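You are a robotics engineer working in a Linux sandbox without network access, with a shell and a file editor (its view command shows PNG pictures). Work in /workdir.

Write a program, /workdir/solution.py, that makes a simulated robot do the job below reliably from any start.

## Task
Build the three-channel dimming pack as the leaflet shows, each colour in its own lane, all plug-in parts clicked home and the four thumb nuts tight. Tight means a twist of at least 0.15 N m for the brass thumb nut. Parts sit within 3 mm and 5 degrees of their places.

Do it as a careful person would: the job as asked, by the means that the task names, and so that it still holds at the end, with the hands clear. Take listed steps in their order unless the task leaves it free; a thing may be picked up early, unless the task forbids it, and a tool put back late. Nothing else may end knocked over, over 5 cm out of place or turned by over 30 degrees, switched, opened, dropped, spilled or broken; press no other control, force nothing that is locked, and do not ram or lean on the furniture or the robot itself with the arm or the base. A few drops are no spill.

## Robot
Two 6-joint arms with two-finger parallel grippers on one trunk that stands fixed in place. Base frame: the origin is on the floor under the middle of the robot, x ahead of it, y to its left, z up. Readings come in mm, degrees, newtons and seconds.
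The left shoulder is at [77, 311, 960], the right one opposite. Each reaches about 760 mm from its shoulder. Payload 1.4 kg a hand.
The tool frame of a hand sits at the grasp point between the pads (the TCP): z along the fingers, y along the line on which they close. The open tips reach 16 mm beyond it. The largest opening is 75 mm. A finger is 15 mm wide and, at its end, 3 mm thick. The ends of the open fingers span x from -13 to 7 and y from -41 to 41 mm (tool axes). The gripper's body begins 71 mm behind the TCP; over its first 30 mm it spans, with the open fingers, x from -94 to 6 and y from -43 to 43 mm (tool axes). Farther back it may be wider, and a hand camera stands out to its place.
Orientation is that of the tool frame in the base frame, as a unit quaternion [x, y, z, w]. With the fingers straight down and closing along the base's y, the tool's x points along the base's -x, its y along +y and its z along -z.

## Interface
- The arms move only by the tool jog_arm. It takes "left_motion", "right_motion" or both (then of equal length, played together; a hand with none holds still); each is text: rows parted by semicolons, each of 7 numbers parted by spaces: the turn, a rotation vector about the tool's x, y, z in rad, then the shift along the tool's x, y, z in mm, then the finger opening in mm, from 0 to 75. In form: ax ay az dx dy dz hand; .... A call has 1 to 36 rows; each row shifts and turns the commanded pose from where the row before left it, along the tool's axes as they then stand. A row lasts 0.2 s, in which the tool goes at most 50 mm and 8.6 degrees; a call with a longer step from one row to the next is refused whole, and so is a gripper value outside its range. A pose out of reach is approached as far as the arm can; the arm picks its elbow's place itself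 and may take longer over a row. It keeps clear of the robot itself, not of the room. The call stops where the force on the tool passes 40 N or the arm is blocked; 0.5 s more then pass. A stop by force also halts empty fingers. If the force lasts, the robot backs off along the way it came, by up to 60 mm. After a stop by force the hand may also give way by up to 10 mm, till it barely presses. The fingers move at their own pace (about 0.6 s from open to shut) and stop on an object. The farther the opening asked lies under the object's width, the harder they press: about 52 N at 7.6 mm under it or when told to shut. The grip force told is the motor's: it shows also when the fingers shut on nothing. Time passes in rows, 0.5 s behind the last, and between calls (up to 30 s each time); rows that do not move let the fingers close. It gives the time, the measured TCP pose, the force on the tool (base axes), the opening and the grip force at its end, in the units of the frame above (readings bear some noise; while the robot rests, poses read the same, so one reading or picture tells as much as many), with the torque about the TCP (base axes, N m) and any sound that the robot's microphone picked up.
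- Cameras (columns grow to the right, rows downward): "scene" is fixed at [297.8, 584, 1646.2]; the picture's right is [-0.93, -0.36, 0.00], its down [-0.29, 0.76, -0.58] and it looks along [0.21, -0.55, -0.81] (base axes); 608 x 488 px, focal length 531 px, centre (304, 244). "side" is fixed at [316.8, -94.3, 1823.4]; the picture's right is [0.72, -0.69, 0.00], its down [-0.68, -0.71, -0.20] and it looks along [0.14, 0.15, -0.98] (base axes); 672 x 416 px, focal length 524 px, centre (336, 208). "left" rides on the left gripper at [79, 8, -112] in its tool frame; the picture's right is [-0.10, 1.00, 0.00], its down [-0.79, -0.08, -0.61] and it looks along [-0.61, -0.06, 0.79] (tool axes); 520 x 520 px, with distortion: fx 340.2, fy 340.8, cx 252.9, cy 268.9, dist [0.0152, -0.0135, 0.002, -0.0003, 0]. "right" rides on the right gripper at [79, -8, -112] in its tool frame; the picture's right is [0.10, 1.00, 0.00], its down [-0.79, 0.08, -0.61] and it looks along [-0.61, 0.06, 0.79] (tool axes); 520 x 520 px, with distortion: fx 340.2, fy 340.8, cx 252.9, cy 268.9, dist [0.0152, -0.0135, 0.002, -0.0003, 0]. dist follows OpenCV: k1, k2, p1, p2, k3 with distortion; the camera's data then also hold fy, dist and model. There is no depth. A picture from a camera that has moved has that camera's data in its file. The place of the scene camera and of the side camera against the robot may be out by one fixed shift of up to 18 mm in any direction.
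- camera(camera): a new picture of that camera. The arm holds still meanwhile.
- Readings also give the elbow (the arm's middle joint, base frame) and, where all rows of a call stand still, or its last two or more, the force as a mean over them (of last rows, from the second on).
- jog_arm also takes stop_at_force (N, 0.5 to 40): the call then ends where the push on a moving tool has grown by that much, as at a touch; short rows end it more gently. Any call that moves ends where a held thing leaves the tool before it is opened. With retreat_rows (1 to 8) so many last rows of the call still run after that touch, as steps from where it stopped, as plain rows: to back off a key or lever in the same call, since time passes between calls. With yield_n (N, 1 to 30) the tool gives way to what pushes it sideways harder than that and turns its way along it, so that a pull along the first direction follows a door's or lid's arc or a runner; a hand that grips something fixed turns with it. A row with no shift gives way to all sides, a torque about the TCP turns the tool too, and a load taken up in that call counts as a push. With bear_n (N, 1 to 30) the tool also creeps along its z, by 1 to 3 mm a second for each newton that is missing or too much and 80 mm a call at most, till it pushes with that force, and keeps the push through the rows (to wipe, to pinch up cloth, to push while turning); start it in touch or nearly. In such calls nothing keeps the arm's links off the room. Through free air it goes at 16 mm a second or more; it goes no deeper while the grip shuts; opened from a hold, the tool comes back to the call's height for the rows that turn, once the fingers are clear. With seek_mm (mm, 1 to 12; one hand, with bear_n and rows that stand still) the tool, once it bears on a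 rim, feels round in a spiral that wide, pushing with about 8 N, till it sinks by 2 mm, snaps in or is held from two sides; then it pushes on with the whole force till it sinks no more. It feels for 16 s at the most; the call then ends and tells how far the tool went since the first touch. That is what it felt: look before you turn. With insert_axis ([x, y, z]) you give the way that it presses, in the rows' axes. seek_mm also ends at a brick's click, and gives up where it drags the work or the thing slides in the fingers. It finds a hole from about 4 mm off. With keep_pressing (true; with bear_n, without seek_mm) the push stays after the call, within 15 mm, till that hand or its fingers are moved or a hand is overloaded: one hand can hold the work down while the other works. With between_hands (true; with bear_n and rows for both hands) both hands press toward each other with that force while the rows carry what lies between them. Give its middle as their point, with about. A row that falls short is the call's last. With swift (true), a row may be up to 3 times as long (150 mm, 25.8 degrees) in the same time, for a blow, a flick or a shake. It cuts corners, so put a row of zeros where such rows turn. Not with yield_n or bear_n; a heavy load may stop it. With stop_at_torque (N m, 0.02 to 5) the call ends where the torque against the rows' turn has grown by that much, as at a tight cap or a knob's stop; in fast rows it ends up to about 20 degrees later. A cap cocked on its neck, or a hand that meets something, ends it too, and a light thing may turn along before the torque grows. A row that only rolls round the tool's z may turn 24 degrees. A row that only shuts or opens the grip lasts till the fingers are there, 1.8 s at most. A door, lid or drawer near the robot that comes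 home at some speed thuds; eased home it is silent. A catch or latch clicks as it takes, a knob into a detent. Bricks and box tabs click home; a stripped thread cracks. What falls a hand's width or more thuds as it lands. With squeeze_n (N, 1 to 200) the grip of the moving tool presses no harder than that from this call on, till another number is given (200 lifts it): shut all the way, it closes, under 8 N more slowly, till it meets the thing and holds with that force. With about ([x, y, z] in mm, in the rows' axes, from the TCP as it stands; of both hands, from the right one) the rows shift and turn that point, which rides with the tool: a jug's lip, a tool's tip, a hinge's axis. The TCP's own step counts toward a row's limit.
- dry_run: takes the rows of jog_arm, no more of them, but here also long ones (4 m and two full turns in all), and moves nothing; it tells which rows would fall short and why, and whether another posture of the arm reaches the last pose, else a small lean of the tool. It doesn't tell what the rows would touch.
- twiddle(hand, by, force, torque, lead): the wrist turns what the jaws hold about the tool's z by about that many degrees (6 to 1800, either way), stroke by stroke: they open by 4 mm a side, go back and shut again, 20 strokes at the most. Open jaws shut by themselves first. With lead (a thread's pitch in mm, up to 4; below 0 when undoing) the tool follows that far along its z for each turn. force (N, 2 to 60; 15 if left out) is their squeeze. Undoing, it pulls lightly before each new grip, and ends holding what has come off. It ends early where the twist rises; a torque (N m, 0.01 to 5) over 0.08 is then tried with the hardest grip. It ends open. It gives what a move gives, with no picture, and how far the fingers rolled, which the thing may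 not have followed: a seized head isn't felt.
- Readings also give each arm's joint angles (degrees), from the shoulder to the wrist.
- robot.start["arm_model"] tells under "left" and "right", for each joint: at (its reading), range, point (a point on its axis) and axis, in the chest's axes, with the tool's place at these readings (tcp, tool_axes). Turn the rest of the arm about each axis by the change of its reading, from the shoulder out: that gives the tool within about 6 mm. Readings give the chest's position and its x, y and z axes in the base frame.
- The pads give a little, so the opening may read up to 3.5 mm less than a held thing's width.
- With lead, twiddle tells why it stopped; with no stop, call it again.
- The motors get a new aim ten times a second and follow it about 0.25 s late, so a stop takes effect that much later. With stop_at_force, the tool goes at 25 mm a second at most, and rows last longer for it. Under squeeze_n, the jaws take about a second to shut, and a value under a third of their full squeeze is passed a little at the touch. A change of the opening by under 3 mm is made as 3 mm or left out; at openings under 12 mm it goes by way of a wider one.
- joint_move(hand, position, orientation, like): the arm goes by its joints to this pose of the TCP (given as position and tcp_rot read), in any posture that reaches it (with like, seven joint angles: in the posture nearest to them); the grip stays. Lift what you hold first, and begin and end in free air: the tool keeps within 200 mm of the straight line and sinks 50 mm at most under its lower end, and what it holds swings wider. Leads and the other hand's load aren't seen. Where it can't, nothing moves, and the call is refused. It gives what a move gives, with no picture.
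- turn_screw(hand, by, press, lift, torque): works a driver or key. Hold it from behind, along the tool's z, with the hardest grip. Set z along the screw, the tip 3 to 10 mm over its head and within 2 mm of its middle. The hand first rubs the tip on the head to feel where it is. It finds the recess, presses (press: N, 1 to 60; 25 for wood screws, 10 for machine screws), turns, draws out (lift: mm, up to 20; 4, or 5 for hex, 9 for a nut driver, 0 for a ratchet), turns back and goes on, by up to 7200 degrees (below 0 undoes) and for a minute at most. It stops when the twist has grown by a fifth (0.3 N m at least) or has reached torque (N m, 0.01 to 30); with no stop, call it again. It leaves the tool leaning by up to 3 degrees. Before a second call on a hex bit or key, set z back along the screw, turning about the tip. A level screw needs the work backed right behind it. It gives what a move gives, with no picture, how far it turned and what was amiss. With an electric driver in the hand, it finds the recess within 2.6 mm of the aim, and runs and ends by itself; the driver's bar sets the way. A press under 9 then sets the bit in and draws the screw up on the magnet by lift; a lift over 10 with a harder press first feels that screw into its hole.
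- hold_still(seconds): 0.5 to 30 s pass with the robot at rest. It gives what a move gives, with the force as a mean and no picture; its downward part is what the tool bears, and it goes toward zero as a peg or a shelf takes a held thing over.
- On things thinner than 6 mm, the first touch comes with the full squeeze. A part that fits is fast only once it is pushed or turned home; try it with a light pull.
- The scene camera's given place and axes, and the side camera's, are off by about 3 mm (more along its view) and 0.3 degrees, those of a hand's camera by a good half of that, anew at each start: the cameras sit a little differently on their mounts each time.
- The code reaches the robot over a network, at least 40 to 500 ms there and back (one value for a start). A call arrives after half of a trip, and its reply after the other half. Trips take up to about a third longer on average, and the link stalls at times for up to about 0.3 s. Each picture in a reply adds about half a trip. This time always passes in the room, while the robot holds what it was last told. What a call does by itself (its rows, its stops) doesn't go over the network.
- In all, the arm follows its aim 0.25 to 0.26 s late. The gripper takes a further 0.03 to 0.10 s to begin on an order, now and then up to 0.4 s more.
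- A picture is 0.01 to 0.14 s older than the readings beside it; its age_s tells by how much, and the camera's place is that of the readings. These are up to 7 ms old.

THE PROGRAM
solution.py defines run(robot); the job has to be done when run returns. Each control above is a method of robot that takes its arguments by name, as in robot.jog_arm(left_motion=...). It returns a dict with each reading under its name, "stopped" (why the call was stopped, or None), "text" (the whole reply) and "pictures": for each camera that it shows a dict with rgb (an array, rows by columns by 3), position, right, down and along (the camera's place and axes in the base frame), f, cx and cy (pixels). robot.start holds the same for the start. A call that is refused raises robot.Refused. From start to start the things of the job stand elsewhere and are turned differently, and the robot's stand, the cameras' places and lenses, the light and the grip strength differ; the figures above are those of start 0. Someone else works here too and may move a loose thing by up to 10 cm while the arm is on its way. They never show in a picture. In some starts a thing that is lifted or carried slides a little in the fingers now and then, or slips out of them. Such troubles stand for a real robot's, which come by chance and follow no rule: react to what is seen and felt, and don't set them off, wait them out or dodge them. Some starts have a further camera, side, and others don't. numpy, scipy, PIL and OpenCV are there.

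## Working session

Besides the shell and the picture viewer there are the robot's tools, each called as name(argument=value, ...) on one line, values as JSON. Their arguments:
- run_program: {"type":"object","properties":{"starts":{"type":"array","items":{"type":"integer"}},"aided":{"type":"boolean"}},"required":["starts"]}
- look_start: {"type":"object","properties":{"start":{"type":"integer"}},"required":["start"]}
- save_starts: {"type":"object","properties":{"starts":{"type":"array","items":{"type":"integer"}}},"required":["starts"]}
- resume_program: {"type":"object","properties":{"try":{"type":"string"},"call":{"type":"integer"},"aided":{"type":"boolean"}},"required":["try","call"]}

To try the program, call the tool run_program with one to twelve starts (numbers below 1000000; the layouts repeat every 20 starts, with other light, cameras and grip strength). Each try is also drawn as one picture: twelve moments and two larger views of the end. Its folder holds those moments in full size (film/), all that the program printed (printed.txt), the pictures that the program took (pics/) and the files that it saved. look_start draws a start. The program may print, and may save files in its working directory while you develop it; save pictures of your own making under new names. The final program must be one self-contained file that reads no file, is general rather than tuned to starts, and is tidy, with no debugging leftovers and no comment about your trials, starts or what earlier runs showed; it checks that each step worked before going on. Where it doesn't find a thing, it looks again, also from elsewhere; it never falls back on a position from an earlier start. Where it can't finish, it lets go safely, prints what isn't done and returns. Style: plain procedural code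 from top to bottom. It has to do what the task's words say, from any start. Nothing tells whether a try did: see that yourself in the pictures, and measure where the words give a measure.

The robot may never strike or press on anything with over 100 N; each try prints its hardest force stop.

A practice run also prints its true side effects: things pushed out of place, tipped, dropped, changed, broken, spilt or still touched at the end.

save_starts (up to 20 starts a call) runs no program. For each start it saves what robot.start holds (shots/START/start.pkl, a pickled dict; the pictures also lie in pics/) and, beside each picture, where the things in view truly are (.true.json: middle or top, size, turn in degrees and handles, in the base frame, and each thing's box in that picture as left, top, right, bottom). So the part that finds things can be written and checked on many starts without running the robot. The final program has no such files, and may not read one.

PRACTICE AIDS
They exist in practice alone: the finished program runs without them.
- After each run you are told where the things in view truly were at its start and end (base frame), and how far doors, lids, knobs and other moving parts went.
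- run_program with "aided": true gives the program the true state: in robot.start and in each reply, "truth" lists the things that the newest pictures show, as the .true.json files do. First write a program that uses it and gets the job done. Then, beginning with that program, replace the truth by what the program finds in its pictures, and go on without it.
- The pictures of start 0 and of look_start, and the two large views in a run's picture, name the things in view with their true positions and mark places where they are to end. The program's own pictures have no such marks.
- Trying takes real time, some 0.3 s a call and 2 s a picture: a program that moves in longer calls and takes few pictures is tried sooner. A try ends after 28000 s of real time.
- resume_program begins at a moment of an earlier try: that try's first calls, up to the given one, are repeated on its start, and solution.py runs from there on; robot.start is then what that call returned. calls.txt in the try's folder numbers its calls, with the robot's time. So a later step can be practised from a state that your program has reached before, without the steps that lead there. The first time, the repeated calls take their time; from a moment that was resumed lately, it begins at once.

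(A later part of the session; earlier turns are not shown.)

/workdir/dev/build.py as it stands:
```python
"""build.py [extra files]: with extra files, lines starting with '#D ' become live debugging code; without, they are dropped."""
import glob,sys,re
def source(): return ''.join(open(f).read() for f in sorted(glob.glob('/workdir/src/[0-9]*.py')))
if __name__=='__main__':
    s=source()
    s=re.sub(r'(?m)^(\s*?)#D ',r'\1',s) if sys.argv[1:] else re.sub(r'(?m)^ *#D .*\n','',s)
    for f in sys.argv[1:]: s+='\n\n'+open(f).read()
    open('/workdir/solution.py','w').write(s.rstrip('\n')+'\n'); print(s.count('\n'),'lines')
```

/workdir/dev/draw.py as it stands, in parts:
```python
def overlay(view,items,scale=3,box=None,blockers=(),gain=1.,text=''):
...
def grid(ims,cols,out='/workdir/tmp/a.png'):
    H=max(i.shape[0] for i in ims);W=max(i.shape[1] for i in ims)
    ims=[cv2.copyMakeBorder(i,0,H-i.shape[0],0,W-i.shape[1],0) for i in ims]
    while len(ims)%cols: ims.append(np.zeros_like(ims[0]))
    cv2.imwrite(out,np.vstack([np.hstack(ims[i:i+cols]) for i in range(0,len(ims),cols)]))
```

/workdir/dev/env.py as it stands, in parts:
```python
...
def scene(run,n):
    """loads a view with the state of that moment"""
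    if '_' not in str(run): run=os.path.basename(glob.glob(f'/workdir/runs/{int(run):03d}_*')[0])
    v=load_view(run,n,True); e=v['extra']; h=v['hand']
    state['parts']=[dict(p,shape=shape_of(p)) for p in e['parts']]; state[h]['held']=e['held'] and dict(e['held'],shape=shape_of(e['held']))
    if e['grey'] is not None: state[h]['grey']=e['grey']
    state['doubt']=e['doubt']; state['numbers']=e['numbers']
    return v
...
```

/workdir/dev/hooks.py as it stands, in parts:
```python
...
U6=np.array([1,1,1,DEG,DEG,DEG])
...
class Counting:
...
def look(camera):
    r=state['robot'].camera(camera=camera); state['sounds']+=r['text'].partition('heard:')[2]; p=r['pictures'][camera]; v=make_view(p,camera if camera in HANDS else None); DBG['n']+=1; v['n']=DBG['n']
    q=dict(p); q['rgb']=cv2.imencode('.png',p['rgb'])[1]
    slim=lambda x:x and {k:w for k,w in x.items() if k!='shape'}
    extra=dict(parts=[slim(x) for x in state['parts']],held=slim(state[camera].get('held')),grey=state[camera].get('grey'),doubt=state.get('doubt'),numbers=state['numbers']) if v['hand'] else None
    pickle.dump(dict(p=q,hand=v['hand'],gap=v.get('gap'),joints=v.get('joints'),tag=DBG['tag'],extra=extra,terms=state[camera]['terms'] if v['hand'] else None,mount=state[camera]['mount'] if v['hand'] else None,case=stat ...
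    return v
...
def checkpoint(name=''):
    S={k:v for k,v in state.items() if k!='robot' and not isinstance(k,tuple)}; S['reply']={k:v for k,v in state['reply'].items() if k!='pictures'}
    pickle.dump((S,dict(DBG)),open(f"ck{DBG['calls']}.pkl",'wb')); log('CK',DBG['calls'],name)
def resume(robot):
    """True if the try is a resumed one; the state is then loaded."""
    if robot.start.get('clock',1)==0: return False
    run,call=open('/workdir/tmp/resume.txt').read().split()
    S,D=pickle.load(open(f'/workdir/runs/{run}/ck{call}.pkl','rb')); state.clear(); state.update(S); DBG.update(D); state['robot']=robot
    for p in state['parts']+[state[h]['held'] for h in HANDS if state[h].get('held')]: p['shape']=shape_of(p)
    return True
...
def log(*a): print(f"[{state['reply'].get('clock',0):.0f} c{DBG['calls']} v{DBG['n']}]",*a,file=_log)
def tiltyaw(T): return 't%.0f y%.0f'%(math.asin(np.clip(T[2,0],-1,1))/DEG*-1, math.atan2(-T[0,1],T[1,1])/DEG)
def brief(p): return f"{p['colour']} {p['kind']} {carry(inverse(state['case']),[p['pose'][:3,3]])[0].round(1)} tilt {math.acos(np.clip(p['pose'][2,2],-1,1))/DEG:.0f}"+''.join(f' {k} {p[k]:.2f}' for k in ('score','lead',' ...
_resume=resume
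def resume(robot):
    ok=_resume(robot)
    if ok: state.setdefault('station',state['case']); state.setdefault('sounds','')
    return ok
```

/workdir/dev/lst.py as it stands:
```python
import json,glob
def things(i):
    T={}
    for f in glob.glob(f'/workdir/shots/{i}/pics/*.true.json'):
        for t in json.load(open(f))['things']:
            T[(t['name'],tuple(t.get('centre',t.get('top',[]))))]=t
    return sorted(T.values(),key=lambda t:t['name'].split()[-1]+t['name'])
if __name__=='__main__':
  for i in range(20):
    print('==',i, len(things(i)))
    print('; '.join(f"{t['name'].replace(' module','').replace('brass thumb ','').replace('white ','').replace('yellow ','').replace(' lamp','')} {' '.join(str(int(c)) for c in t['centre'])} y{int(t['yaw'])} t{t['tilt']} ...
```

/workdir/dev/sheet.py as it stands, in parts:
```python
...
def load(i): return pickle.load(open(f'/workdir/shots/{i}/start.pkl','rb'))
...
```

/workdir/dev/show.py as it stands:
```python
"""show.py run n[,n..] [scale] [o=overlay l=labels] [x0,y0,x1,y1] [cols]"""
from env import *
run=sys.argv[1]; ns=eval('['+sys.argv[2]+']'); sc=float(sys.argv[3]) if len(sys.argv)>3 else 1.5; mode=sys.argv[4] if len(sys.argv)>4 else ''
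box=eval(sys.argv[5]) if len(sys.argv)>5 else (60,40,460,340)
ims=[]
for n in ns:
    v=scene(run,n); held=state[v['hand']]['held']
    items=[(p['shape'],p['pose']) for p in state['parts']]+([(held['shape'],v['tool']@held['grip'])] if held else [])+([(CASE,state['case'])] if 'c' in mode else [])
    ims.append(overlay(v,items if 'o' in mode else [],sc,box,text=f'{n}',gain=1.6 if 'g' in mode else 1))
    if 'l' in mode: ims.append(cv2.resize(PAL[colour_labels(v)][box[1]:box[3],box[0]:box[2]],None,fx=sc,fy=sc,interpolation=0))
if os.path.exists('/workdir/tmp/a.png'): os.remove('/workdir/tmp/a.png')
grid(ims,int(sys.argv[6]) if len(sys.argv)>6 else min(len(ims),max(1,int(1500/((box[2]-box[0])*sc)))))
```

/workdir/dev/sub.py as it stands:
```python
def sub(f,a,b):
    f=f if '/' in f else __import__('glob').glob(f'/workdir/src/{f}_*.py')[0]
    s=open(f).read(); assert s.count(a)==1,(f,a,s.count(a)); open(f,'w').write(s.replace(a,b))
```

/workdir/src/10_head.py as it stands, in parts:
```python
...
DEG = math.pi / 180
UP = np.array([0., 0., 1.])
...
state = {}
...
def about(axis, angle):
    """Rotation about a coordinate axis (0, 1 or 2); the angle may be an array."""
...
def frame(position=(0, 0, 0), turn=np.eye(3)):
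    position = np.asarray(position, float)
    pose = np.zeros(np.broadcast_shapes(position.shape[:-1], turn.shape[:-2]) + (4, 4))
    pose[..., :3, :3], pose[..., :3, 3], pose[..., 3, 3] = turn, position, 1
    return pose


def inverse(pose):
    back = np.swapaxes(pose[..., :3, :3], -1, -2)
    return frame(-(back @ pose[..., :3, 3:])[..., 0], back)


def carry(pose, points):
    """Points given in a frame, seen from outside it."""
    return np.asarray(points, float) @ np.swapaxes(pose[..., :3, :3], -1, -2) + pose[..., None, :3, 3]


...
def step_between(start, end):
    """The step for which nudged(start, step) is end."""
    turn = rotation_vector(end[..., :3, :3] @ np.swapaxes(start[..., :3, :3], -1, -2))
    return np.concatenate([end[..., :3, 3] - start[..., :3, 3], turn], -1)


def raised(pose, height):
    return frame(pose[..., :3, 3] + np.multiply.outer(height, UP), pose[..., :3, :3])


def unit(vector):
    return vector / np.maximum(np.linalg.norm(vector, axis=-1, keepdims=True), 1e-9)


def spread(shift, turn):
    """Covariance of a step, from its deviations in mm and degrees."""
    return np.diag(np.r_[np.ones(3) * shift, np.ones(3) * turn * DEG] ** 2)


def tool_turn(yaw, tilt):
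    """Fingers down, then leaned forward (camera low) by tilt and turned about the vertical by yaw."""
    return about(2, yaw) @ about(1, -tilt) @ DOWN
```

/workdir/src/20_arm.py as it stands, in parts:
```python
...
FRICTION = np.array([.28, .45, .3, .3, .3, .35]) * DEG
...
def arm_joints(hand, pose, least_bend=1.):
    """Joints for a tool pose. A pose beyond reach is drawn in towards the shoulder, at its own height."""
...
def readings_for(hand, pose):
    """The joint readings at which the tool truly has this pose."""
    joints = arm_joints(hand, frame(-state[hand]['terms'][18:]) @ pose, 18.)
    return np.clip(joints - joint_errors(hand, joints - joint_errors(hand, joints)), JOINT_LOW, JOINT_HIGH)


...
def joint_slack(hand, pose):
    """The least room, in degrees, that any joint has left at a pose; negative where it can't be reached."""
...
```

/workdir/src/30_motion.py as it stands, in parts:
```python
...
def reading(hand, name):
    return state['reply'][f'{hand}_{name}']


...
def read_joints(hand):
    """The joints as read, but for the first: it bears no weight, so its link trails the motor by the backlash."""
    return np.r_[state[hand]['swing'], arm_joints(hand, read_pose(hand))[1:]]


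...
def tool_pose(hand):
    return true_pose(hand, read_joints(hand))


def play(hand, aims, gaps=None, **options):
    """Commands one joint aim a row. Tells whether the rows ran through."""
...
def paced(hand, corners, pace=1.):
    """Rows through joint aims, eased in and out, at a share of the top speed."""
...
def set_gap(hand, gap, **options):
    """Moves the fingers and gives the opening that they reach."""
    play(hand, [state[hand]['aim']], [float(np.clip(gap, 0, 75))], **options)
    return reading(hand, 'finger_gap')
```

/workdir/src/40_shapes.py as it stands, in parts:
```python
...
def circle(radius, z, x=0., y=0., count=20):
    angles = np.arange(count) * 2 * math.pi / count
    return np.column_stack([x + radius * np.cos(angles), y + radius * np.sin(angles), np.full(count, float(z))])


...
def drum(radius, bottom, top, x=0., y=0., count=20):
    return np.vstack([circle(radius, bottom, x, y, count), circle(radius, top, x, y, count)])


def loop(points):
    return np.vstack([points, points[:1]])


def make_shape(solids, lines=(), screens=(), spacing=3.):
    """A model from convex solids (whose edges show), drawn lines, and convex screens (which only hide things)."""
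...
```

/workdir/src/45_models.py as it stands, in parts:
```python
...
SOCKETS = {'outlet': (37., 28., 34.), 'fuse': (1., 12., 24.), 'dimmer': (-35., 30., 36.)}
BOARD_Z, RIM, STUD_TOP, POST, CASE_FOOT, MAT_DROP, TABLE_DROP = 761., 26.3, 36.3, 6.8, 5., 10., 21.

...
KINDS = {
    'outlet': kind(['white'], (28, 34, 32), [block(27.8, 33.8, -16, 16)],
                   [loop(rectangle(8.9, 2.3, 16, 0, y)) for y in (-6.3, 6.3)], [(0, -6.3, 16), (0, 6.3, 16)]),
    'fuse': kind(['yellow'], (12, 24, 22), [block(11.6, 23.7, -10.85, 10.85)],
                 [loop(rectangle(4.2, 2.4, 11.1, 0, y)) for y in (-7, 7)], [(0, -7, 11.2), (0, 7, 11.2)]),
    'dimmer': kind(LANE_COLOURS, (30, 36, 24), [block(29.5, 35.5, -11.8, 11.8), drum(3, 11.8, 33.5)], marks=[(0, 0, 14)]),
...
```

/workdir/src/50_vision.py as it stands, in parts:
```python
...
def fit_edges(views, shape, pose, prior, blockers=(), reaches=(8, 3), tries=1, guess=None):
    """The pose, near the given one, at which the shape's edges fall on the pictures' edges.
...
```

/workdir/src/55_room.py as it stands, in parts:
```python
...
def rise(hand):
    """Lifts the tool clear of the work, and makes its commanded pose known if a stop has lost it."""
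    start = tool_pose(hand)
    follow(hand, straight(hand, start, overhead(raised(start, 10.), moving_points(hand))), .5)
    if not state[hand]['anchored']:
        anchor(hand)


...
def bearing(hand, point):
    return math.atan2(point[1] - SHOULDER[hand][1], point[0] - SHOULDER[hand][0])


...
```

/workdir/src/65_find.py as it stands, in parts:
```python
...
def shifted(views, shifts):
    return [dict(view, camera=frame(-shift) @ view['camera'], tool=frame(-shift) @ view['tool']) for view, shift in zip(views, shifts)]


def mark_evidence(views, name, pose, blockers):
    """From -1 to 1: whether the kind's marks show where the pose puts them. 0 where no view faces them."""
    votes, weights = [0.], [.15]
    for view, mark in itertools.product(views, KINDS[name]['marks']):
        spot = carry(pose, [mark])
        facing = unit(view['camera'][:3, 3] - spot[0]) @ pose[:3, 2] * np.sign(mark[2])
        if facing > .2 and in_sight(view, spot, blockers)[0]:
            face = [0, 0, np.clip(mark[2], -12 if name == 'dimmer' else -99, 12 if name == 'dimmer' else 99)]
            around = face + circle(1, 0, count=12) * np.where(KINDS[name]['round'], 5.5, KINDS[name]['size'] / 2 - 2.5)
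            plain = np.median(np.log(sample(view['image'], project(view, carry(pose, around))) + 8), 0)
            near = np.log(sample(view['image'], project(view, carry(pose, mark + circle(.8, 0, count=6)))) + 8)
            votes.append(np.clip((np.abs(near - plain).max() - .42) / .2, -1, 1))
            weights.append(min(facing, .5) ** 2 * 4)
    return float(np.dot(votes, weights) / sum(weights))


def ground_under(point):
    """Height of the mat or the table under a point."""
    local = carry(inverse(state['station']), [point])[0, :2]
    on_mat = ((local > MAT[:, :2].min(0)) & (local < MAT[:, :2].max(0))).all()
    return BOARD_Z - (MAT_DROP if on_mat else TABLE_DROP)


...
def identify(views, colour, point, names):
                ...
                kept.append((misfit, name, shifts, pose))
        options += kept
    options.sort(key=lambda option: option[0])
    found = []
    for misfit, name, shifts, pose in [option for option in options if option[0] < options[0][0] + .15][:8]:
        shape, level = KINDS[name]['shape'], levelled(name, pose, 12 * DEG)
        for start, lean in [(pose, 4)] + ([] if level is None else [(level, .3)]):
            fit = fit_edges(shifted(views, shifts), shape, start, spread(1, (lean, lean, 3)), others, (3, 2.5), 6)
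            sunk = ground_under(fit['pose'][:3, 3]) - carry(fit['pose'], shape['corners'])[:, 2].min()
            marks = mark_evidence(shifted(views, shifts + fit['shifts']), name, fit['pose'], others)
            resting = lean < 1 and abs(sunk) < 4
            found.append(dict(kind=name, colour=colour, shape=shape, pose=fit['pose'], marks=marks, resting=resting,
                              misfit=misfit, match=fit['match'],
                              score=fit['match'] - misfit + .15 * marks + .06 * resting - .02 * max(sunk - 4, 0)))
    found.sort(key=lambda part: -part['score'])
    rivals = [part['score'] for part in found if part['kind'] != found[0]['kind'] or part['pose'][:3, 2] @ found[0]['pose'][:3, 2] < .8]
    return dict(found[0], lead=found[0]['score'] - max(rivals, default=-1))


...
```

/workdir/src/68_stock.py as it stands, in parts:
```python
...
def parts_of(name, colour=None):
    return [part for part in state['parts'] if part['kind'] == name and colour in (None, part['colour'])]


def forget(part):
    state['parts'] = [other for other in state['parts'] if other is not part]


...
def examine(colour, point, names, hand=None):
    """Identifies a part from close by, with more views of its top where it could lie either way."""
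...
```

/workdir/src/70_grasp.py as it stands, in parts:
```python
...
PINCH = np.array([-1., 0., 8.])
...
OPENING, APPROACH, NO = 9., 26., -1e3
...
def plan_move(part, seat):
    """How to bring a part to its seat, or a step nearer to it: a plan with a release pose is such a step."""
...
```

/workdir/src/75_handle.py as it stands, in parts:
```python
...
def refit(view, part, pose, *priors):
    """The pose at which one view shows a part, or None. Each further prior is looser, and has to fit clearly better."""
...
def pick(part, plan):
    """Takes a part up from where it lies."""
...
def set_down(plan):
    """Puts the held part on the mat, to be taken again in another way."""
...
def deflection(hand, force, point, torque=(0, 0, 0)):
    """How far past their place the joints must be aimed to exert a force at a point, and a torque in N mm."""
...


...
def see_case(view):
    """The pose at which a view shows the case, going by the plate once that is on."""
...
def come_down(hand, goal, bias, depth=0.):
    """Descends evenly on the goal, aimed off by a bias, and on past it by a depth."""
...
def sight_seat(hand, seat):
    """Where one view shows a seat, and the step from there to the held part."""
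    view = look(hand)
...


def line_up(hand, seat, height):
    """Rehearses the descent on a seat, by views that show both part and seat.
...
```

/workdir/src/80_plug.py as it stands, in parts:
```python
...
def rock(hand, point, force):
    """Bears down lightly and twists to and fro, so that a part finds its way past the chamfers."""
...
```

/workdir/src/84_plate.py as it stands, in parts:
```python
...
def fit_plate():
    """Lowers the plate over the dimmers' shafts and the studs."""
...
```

View /workdir/tmp/a.png

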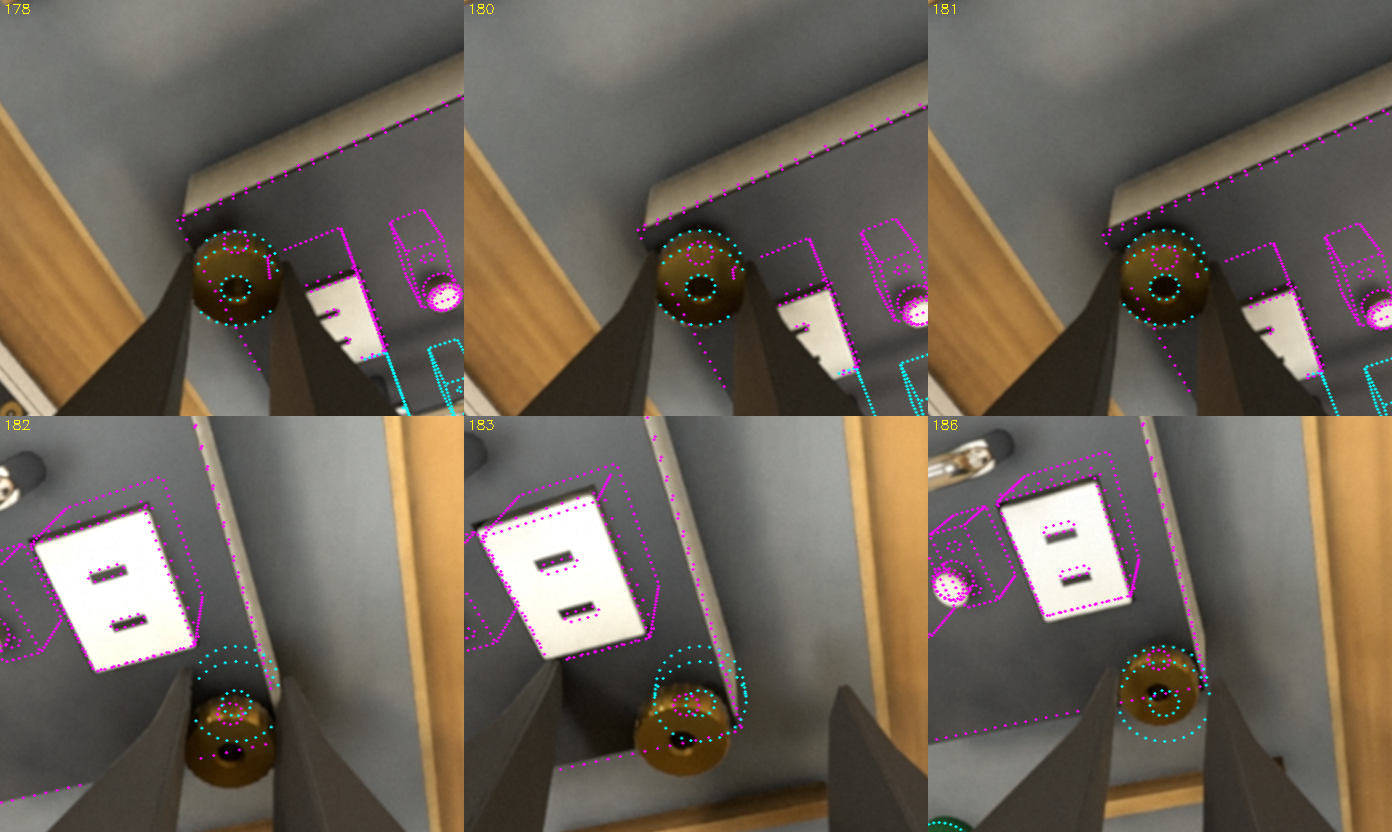

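```bash
cd /workdir/dev; python3 - <<'EOF'
import json,glob,collections
S=collections.defaultdict(collections.Counter)
for f in glob.glob('/workdir/shots/*/pics/*.true.json')+glob.glob('/workdir/runs/030*/pics/*.true.json'):
    for t in json.load(open(f))['things']:
        n=' '.join(t['name'].split()[1:])
        if t['tilt']<2 or t['tilt']>178: S[n][(tuple(t['size']),tuple(t['foot_top_z']),t['tilt']>90)]+=1
for n,c in S.items(): print(n,c.most_common(4))
EOF
grep "c93 v44" ../runs/028_start13/log.txt | cut -c15-90 | head -24; python3 show.py 30 173,174,175,176,177 3.2 og "195,75,315,195" 5;  cp ../tmp/a.png ../tmp/b.png; python3 show.py 30 176,177,182,183,186 3.2 g "195,170,315,300" 5; python3 -c "
import cv2,numpy as np
a=cv2.imread('/workdir/tmp/a.png');b=cv2.imread('/workdir/tmp/b.png');cv2.imwrite('/workdir/tmp/a.png',cv2.resize(np.vstack([b,a]),None,fx=.78,fy=.78,interpolation=cv2.INTER_AREA))"
```

```text
face plate [(((232.0, 132.0, 31.0), (762.0, 794.0), False), 80)]
outlet module [(((34.0, 28.0, 33.0), (751.0, 784.0), False), 232)]
dimmer module [(((36.0, 30.0, 46.0), (751.0, 797.0), False), 28), (((36.0, 30.0, 46.0), (740.0, 786.0), False), 12)]
thumb nut [(((24.0, 24.0, 13.0), (751.0, 764.0), False), 248), (((24.0, 24.0, 13.0), (740.0, 753.0), False), 24), (((24.0, 24.0, 13.0), (740.0, 753.0), True), 4)]
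lamp lens [(((17.0, 17.0, 13.0), (751.0, 764.0), False), 160)]
fuse [(((24.0, 12.0, 22.0), (751.0, 773.0), False), 20), (((24.0, 12.0, 22.0), (740.0, 762.0), True), 8)]
black plate [  24.2 -262.9    5.3] tilt 1
white outlet [ 57.9 314.9   5.7] tilt 1 score 0.90 lead 0.17 marks 0.99
white outlet [ 58.2 174.    7.2] tilt 0 score 0.66 lead 0.13 marks 0.79
white outlet [ 58.1 244.7   4.6] tilt 0 score 0.94 lead 0.16 marks 0.99
green dimmer [-155.9   33.1    7. ] tilt 90 score 0.72 lead 0.14 marks 0.96
red dimmer [-78.6 258.3   4.6] tilt 90 score 0.74 lead 0.17 marks 0.95
red knob [ -93.8 -318.3    6.5] tilt 3 score 0.65 lead 0.15 marks 0.00
green knob [ -92.5 -196.4    4.6] tilt 4 score 0.64 lead 0.15 marks 0.00
blue dimmer [-168.   352.6    4.2] tilt 90 score 0.70 lead 0.39 marks 0.73
blue knob [-149.5 -355.2    7.2] tilt 1 score 0.76 lead 0.14 marks 0.00
yellow fuse [ 11.  195.5  -7.5] tilt 90 score 0.63 lead 0.13 marks 0.00
yellow fuse [-18.2 281.4  -6.7] tilt 90 score 0.70 lead 0.28 marks 0.80
green lens [ -85.5 -236.4   -2.8] tilt 0 score 0.97 lead 0.20 marks 0.00
yellow fuse [-45.8 368.3  -4.7] tilt 89 score 0.69 lead 0.18 marks 0.00
red lens [-123.8 -273.4   -2.9] tilt 0 score 0.90 lead 0.10 marks 0.00
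yellow nut [-184.6  201.5   -6.3] tilt 2 score 0.63 lead 0.40 marks 0.98
yellow nut [-123.7  123.2   -5. ] tilt 4 score 0.56 lead 0.27 marks 0.97
yellow nut [-174.5  -10.    -4.2] tilt 2 score 0.60 lead 0.63 marks 0.98
yellow nut [-201.6  253.4   -4.5] tilt 2 score 0.48 lead 0.26 marks 0.85
blue lens [-159.4 -224.7   -2.1] tilt 0 score 1.01 lead 0.16 marks 0.00
CK 93 surveyed
```

View /workdir/tmp/a.png

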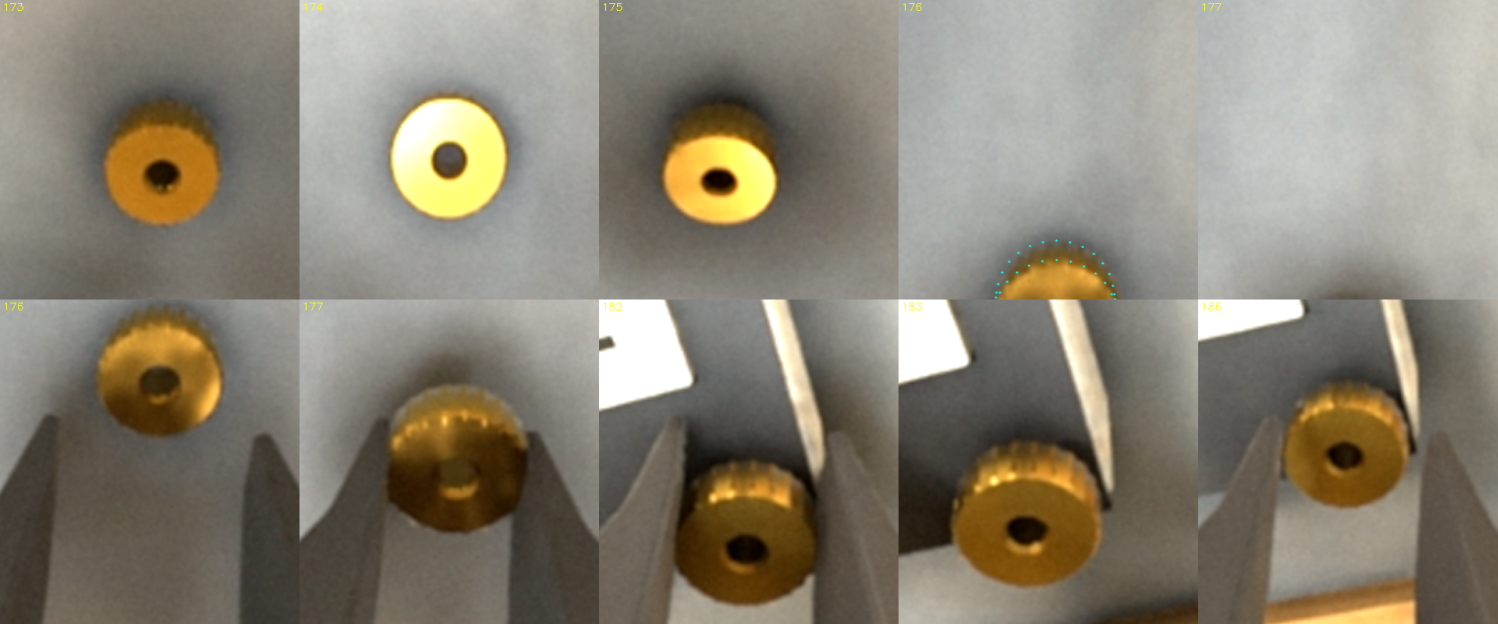

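```bash
cd /workdir/dev; cat > t26.py <<'EOF'
from env import *
V=[scene('030_start13',n) for n in (173,174,175)]
v=scene('030_start13',176); p=[q for q in state['parts'] if q['kind']=='nut' and q.get('examined')][0]; print(p['pose'][:3,3])
top=make_shape([],[loop(circle(11.6,0,count=28)),loop(circle(3.5,0,count=12))],[drum(11.,-9,-.3)],2.)
r=fit_edges(V,top,raised(p['pose'],5.),spread(2,.5),(),(6,3,2.5),20); print(r['pose'][:3,3],r['match'],r['shifts'])
ims=[overlay(w,[(KINDS['nut']['shape'],p['pose'])],5,(215,90,295,170)) for w in V]+[overlay(w,[(KINDS['nut']['shape'],raised(r['pose'],-4.5))],5,(215,90,295,170)) for w in shifted(V,r['shifts'])]
grid(ims,3)
EOF
python3 t26.py
```

```text
[278.78 -13.03 757.14]
[278.02 -14.3  765.55] 0.9136743348272023 [[-0.97  0.04  1.02]
 [-0.26 -0.19  0.14]
 [ 0.75 -0.65  1.02]]
```

View /workdir/tmp/a.png

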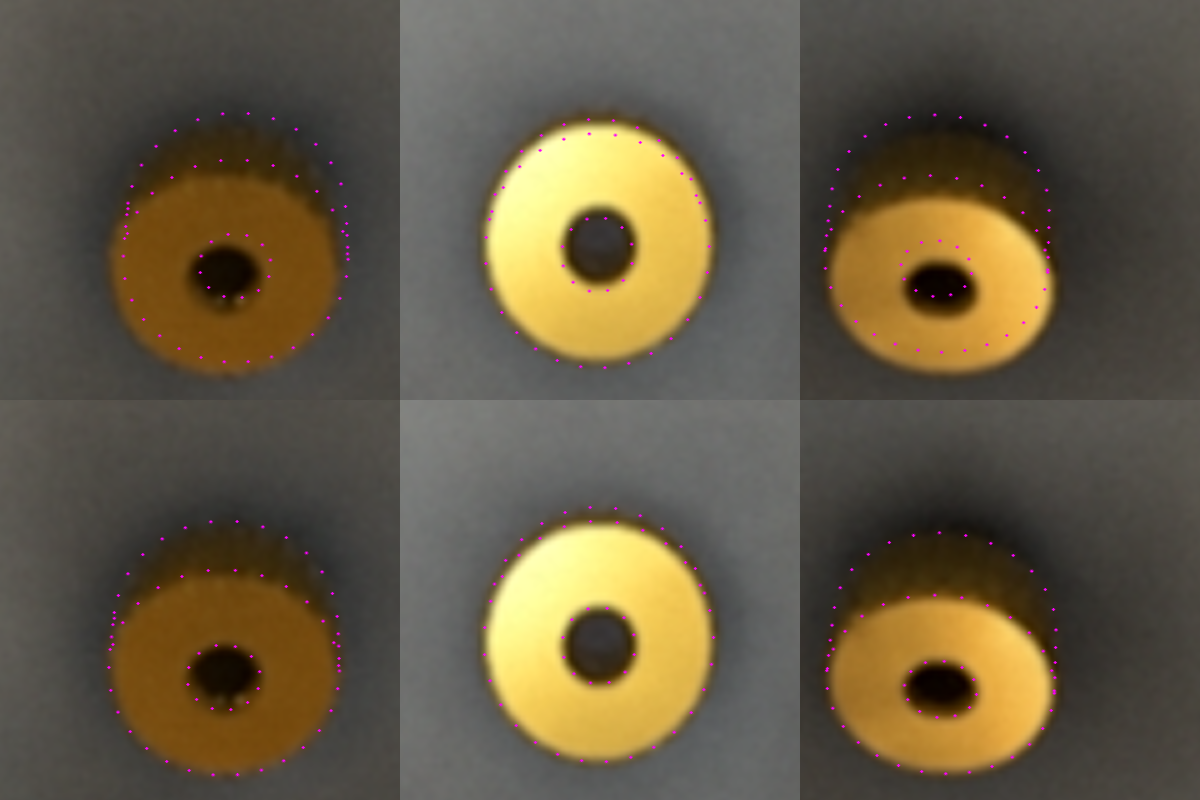

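```bash
cd /workdir; python3 - <<'EOF'
import sys; sys.path.insert(0,'dev')
from sub import sub
sub('45','= 761., 26.3, 36.3, 6.8, 5., 10., 21.','= 761., 26.3, 36.3, 6.8, 5., 9.5, 20.5')
sub('65','''            sunk = ground_under(fit['pose'][:3, 3]) - carry(fit['pose'], shape['corners'])[:, 2].min()
            marks = mark_evidence(shifted(views, shifts + fit['shifts']), name, fit['pose'], others)
            resting = lean < 1 and abs(sunk) < 4
            found.append(dict(kind=name, colour=colour, shape=shape, pose=fit['pose'], marks=marks, resting=resting,
                              misfit=misfit, match=fit['match'],
                              score=''','''            marks = mark_evidence(shifted(views, shifts + fit['shifts']), name, fit['pose'], others)
            placed = frame(common_shift(views, point, shifts + fit['shifts'])) @ fit['pose']
            sunk = ground_under(placed[:3, 3]) - carry(placed, shape['corners'])[:, 2].min()
            resting = lean < 1 and abs(sunk) < 4
            found.append(dict(kind=name, colour=colour, shape=shape, pose=raised(placed, .5 * sunk * resting), resting=resting,
                              #D marks=marks, misfit=misfit, match=fit['match'], sunk=sunk,
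                              score=''')
sub('65','''def mark_evidence''','''def common_shift(views, point, shifts):
    """The one shift that best stands for the views' own, which count only across their lines of sight."""
    sights = unit(np.array([view['camera'][:3, 3] for view in views]) - point)
    across = np.eye(3) - .97 * sights[:, :, None] * sights[:, None]
    return np.linalg.solve(across.sum(0), (across @ shifts[..., None]).sum(0))[:, 0]


def mark_evidence''')
sub('dev/hooks.py',"('score','lead','marks')","('score','lead','marks','sunk')")
open('src/86_nuts.py','w').write('''# ---------------------------------------------------------------------------------------------------- the thumb nuts

THREAD, STROKE, PINCH_OVER_NUT, NUT_OPENING = 6.5, 130 * DEG, 3., 36.


def stroke_yaws(hand, seat):
    """Headings of the upright tool through one clockwise stroke round a nut, as long as the arm can make it."""
    yaws = bearing(hand, seat[:3, 3]) + np.arange(115, -116, -5) * DEG
    poses = nut_grasps(seat, yaws)
    able = np.minimum(joint_slack(hand, poses), joint_slack(hand, raised(poses, APPROACH))) > 4
    crooks = arm_joints(hand, poses)[:, 2]
    runs = [(j - i + 4 * min(crooks[i:j].min(), 0), i, j) for i in range(len(yaws))
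            for j in range(i + 8, min(i + round(STROKE / (5 * DEG)), len(yaws) - 1) + 2) if able[i:j].all()]
    _, first, last = max(runs, default=(0, 0, 0))
    return yaws[first:last]


def nut_grasps(seat, yaws):
    return frame(seat[:3, 3] + PINCH_OVER_NUT * UP, tool_turn(yaws, 0.)) @ frame(-PINCH)


def swing(hand, poses, gap, load=0., **options):
    """Sets the fingers, then takes the tool briskly through poses, bearing down by a load."""
    joints = readings_for(hand, poses)
    drag = FRICTION * np.clip(np.gradient(joints, axis=0) / (.1 * DEG), -1, 1)
    aims = joints + state[hand]['droop'] + drag + deflection(hand, -load * UP, poses[0, :3, 3])
    rows = np.vstack([state[hand]['aim'], paced(hand, np.vstack([state[hand]['aim'], aims]), 1.7)])
    return play(hand, rows, [gap] * len(rows), swift=True, **options)


''')
EOF
cat > dev/x4.py <<'EOF'
def fetch(part,seat):
    name=part['kind']
    for step in range(5):
        if not part.get('examined'):
            forget(part); new=examine(part['colour'],part['pose'][:3,3],[name])
            part.update(new); state['parts'].append(part); log('examined',brief(part))
        plan=plan_move(part,seat); log('plan',plan['hand'],plan['width'],'%.1f'%plan['score'],tiltyaw(part['pose']@plan['turned']@plan['grasp']),'->',tiltyaw(plan.get('seat',plan.get('release'))@plan['grasp']),'seat' in plan,plan['grasp'][:3,3])
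        pick(part,plan)
        if 'seat' in plan: return plan
        set_down(plan)
def run(robot):
    robot=Counting(robot); resume(robot)
    parts_of('plate')[0]['resting']=True
    fit_plate(); checkpoint('plate on')
    part=max(parts_of('nut'),key=lambda p:p['pose'][0,3]); 
    plan=fetch(part,state['case']@frame([53,-103,RIM+3+8.5]))
    hand=plan['hand']; arm=state[hand]
    yaws=stroke_yaws(hand,plan['seat']); log('yaws',yaws[[0,-1]]/DEG)
    seat=inverse(state['case'])@frame(plan['seat'][:3,3],tool_turn(yaws[0],0.)@plan['grasp'][:3,:3].T)
    seen,bias=line_up(hand,seat,10.5); checkpoint('nut hover')
    come_down(hand,raised(seen,10.5)@inverse(part['grip']),bias,7.)
    now,off=sight_seat(hand,seat); log('LANDED',off/U6,reading(hand,'joint angles'))
    rock(hand,seen[:3,3],3.)
    now,off=sight_seat(hand,seat); log('ROCKED',off/U6)
    T=tool_pose(hand); c=(T@part['grip'])[:3,3]
    swing(hand,frame(c,about(2,yaws-yaws[0]))@frame(-c)@T,0.,3.)
    now,off=sight_seat(hand,seat); log('TURNED',off/U6,reading(hand,'torque'),reading(hand,'wrist_force'))
    arm['held']=None; part.pop('grip'); part['pose']=raised(now,6.); bias=np.zeros(3)
    for k in range(24):
        P=nut_grasps(raised(now,max(0,3-k/4)),yaws)
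        swing(hand,frame(bias)@P[::-1],NUT_OPENING); miss=step_between(tool_pose(hand),P[0]); bias+=.5*miss[:3]
        txt=''
        if k%3==0:
            v=look(hand); now=see_case(v)@seat; p=refit(v,part,part['pose'],spread((.5,.5,2),.5)); txt='NUT %s'%(None if p is None else step_between(now,p)[:3])
            if p is not None: part['pose']=frame(p[:3,3],now[:3,:3])
        swing(hand,P,0.,2.,squeeze_n=12)
        log(k,'miss',miss[:3],'end',step_between(tool_pose(hand),P[-1])/U6,'lag %.2f'%((arm['aim'][5]-read_joints(hand)[5])/DEG),reading(hand,'torque'),reading(hand,'finger_gap'),reading(hand,'grasp_force'),txt)
    set_gap(hand,NUT_OPENING,squeeze_n=200); rise(hand); look(hand)
EOF
python3 dev/build.py dev/hooks.py dev/x4.py
```

```text
1706 lines
```

resume_program(try="028_start13", call=559)

```text
start 13: the program ran to its end; ended at 1116 s after 112 calls; force stops 0; side effects: none; picture: runs/031_start13/film.png
truly, at the start (base frame, mm): black face plate middle [426.0, -403.0, 778.0], turned -90.0 degrees; white outlet module middle [459.0, 173.0, 767.0], turned -90.0 degrees; white outlet module middle [459.0, 103.0, 767.0], turned -90.0 degrees; white outlet module middle [459.0, 33.0, 767.0], turned -90.0 degrees; yellow fuse middle [355.0, 227.0, 757.0], turned 40.0 degrees; yellow fuse middle [383.0, 140.0, 757.0], turned -10.0 degrees; yellow fuse middle [411.0, 55.0, 757.0], turned 158.0 degrees; red dimmer module middle [317.0, 127.0, 766.0], turned -148.0 degrees; green dimmer module middle [245.0, -95.0, 766.0], turned 173.0 degrees; blue dimmer module middle [235.0, 223.0, 766.0], turned 164.0 degrees; brass thumb nut middle [225.0, -147.0, 757.0], turned 123.0 degrees; brass thumb nut middle [277.0, -15.0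, 757.0], turned -13.0 degrees; brass thumb nut middle [216.0, 63.0, 757.0], turned 56.0 degrees; brass thumb nut middle [199.0, 114.0, 757.0], turned 140.0 degrees; red lamp lens middle [277.0, -414.0, 758.0], turned 116.0 degrees; green lamp lens middle [315.0, -377.0, 758.0], turned 141.0 degrees
truly, at the end (base frame, mm): black face plate middle [400.0, -141.0, 802.0], turned -90.0 degrees; white outlet module middle [436.0, -78.0, 777.0], turned -89.0 degrees; white outlet module middle [437.0, -203.0, 777.0], turned -91.0 degrees; white outlet module middle [437.0, -141.0, 777.0], turned -90.0 degrees; yellow fuse middle [400.0, -79.0, 771.0], turned 90.0 degrees; red dimmer module middle [365.0, -79.0, 783.0], turned 90.0 degrees; green dimmer module middle [365.0, -141.0, 783.0], turned -90.0 degrees; blue dimmer module middle [365.0, -203.0, 783.0], turned -90.0 degrees; brass thumb nut middle [225.0, -147.0, 757.0], turned 123.0 degrees; brass thumb nut middle [453.0, -244.0, 796.0], turned -19.0 degrees; brass thumb nut middle [216.0, 63.0, 757.0], turned 56.0 degrees; brass thumb nut middle [199.0, 114.0, 757.0], turned 140.0 degrees; red lamp lens middle [277.0, -414.0, 758.0], turned 116.0 degrees; green lamp lens middle [315.0, -377.0, 758.0], turned 141.0 degrees; blue lamp lens middle [241.0, -365.0, 758.0], turned 53.0 degrees; red knob middle [309.0, -461.0, 760.0], turned -90.0 degrees
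```

```bash
cd /workdir; grep PLATE runs/031_start13/log.txt | cut -c1-100; sed -n '/plate on/,$p' runs/031_start13/log.txt | grep -v "creep\|case match\|refit" | cut -c1-200 | sed 's/^\[\([0-9]*\) c[0-9]* v[0-9]*\]/\1/'
```

```text
[879 c576 v169]   PLATE [ 0.45  0.5   4.88  0.07 -0.26  0.2 ] [5.8, 2.8, -1.9]
[887 c578 v170]   PLATE [ 0.75  0.14  0.79 -0.16 -0.03  0.24] [-1.7, -0.9, -0.4]
[890 c581 v171]   PLATE END [-0.28  0.44  1.38 -0.04  0.19  0.25]
892 CK 584 plate on
900 examined yellow nut [-121.7  127.5   -0.9] tilt 0 score 0.82 lead 0.43 marks 0.95 sunk -0.14
900 plan right 24.0 2.0 t0 y43 -> t-0 y60 True [-1.  0. 10.]
911     shut 22.4 for 24.0 54.1
912 yaws [  23.09 -106.91]
917     line_up miss [-0.47  0.93  0.24 -0.03 -0.01  0.06] off [ 0.93 -0.09 13.49 -0.23  0.4   0.06]
920     line_up miss [ 0.29  0.24 -0.35  0.12  0.17 -0.11] off [-0.36 -0.04 10.85 -0.21  0.14  0.04]
920 CK 605 nut hover
922 LANDED [-1.44 -0.65  6.31 -2.37  4.67 -0.01] [9.1, 42.3, 0.0, 85.1, 50.3, 88.5, -12.4]
926 ROCKED [-1.37 -0.66  6.3  -2.28  4.66  0.07]
929 TURNED [  -0.8     0.44    6.13    4.15    4.38 -129.86] [0.04, 0.26, 0.11] [9.4, -0.4, 0.7]
938 0 miss [-0.35 -0.01  0.19] end [ 1.57  2.43 -0.8   0.66 -0.4  -0.22] lag -0.81 [0.07, 0.16, 0.05] 23.2 9.6 NUT [-0.34 -0.23  4.1 ]
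945 1 miss [-1.44 -1.24 -2.86] end [ 1.35  0.49 -1.14  0.66 -0.4  -0.12] lag -0.43 [0.07, 0.06, 0.11] 22.8 7.8 
953 2 miss [-0.05 -1.04  0.48] end [ 1.25 -0.39  0.53  0.34 -0.35 -0.54] lag -0.86 [-0.02, -0.12, 0.09] 23.2 11.5 
961 3 miss [-1.42  0.57 -0.27] end [ 1.05 -0.5   0.87  0.43 -0.29 -0.28] lag -0.54 [-0.08, -0.05, 0.05] 23.2 10.6 NUT [-0.73 -0.33  3.67]
968 4 miss [-1.46 -0.57 -0.59] end [ 0.82 -1.24 -0.15  0.34 -0.35 -0.54] lag -0.73 [-0.11, -0.12, 0.07] 22.8 7.9 
976 5 miss [ 2.49 -0.3   2.05] end [ 0.13 -1.83  0.02 -0.04 -0.21 -0.54] lag -0.82 [-0.11, 0.16, 0.07] 23.2 10.4 
984 6 miss [-0.57 -0.28  0.08] end [ 0.83 -2.04 -0.85 -0.02 -0.05 -0.28] lag -0.51 [-0.13, -0.11, 0.06] 23.2 8.2 NUT [-1.23 -0.58  3.22]
991 7 miss [-0.41  0.13 -0.49] end [ 1.58  0.07 -0.94  0.41 -0.45 -0.54] lag -0.90 [-0.09, -0.07, 0.12] 22.8 14.3 
999 8 miss [ 0.66 -0.29  0.36] end [ 1.28 -0.42  0.12  0.41 -0.45 -0.79] lag -1.09 [-0.07, -0.07, 0.03] 23.2 11.0 
1006 9 miss [ 0.67 -0.19 -0.39] end [ 1.47 -0.33  0.25  0.56 -0.47 -0.54] lag -0.77 [-0.12, -0.09, 0.1] 23.2 10.8 NUT [-0.54 -0.48  1.37]
1014 10 miss [-0.91 -0.12  0.12] end [ 0.68 -0.97 -0.21  0.34 -0.35 -0.47] lag -0.71 [-0.1, -0.05, 0.11] 22.8 14.5 
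1021 11 miss [-1.2  -1.11 -0.32] end [ 0.58 -0.27 -0.16  0.41 -0.45 -0.38] lag -0.69 [-0.09, 0.09, 0.09] 23.2 11.5 
1029 12 miss [0.29 0.59 0.23] end [ 0.38 -1.97  0.89  0.3  -0.1  -0.54] lag -0.64 [-0.08, 0.07, 0.11] 23.2 11.9 NUT [-1.06 -0.75  0.92]
1036 13 miss [-1.77 -0.19 -0.21] end [ 1.42 -0.75  0.75  0.38 -0.61 -0.79] lag -1.06 [-0.14, -0.15, 0.04] 22.8 14.2 
1043 14 miss [-1.26 -0.29 -1.21] end [ 1.02 -1.25  0.36  0.29 -0.68 -0.86] lag -1.10 [-0.03, -0.19, 0.04] 22.8 10.9 
1051 15 miss [ 0.13 -0.2   0.27] end [ 0.72 -2.45  1.15  0.25 -0.42 -1.04] lag -1.12 [-0.1, 0.06, 0.19] 23.2 13.5 NUT [-0.8  -0.67 -0.73]
1058 16 miss [0.33 0.73 0.46] end [-0.87 -5.81  2.39 -0.68 -0.11 -1.53] lag -1.53 [-0.02, -0.15, 0.22] 23.6 11.9 
1062   !! jog_arm stopped in row 9 (right hand): the held thing left the tool; the commanded pose is now the measured one []
1066 17 miss [ 1.11 -0.49  1.47] end [ -2.32  19.87   4.07   4.46  -1.31 -35.4 ] lag 0.00 [-0.04, -0.02, 0.0] 0.0 17.7 
1074 18 miss [ 1.05 -0.54  0.05] end [-0.07 -4.52  1.8  -1.02 -0.21 -0.8 ] lag -1.10 [-0.07, -0.12, 0.12] 23.6 13.4 NUT [-0.64 -0.42 -1.23]
1082 19 miss [ 1.08 -0.19 -0.13] end [ 0.26 -3.28  1.51 -0.83 -0.49 -0.38] lag -0.78 [-0.07, 0.07, 0.18] 23.6 12.3 
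1085   !! jog_arm stopped in row 10 (right hand): the held thing left the tool; the commanded pose is now the measured one []
1090 20 miss [-0.82 -1.39 -1.12] end [ -2.04  19.7    3.48   3.81  -0.98 -29.61] lag 0.00 [-0.06, -0.02, -0.01] 0.0 0.0 
1098 21 miss [1.88 0.4  1.45] end [ 0.25 -4.88  2.4  -0.64 -0.36 -0.79] lag -0.89 [-0.05, -0.01, 0.14] 23.6 12.7 NUT [-0.56 -0.53 -1.26]
1100   !! jog_arm stopped in row 10 (right hand): the held thing left the tool; the commanded pose is now the measured one []
1105 22 miss [-0.27 -1.4   0.42] end [ -1.97  19.14   3.52   3.66  -0.77 -27.01] lag 0.00 [-0.09, -0.02, 0.02] 0.0 0.0 
1109   !! jog_arm stopped in row 12 (right hand): the held thing left the tool; the commanded pose is now the measured one []
1113 23 miss [-0.54  0.32 -0.88] end [ 8.41 18.54  5.03  3.89 -2.37 -3.88] lag 0.00 [-0.1, 0.05, 0.0] 0.0 41.5 
```

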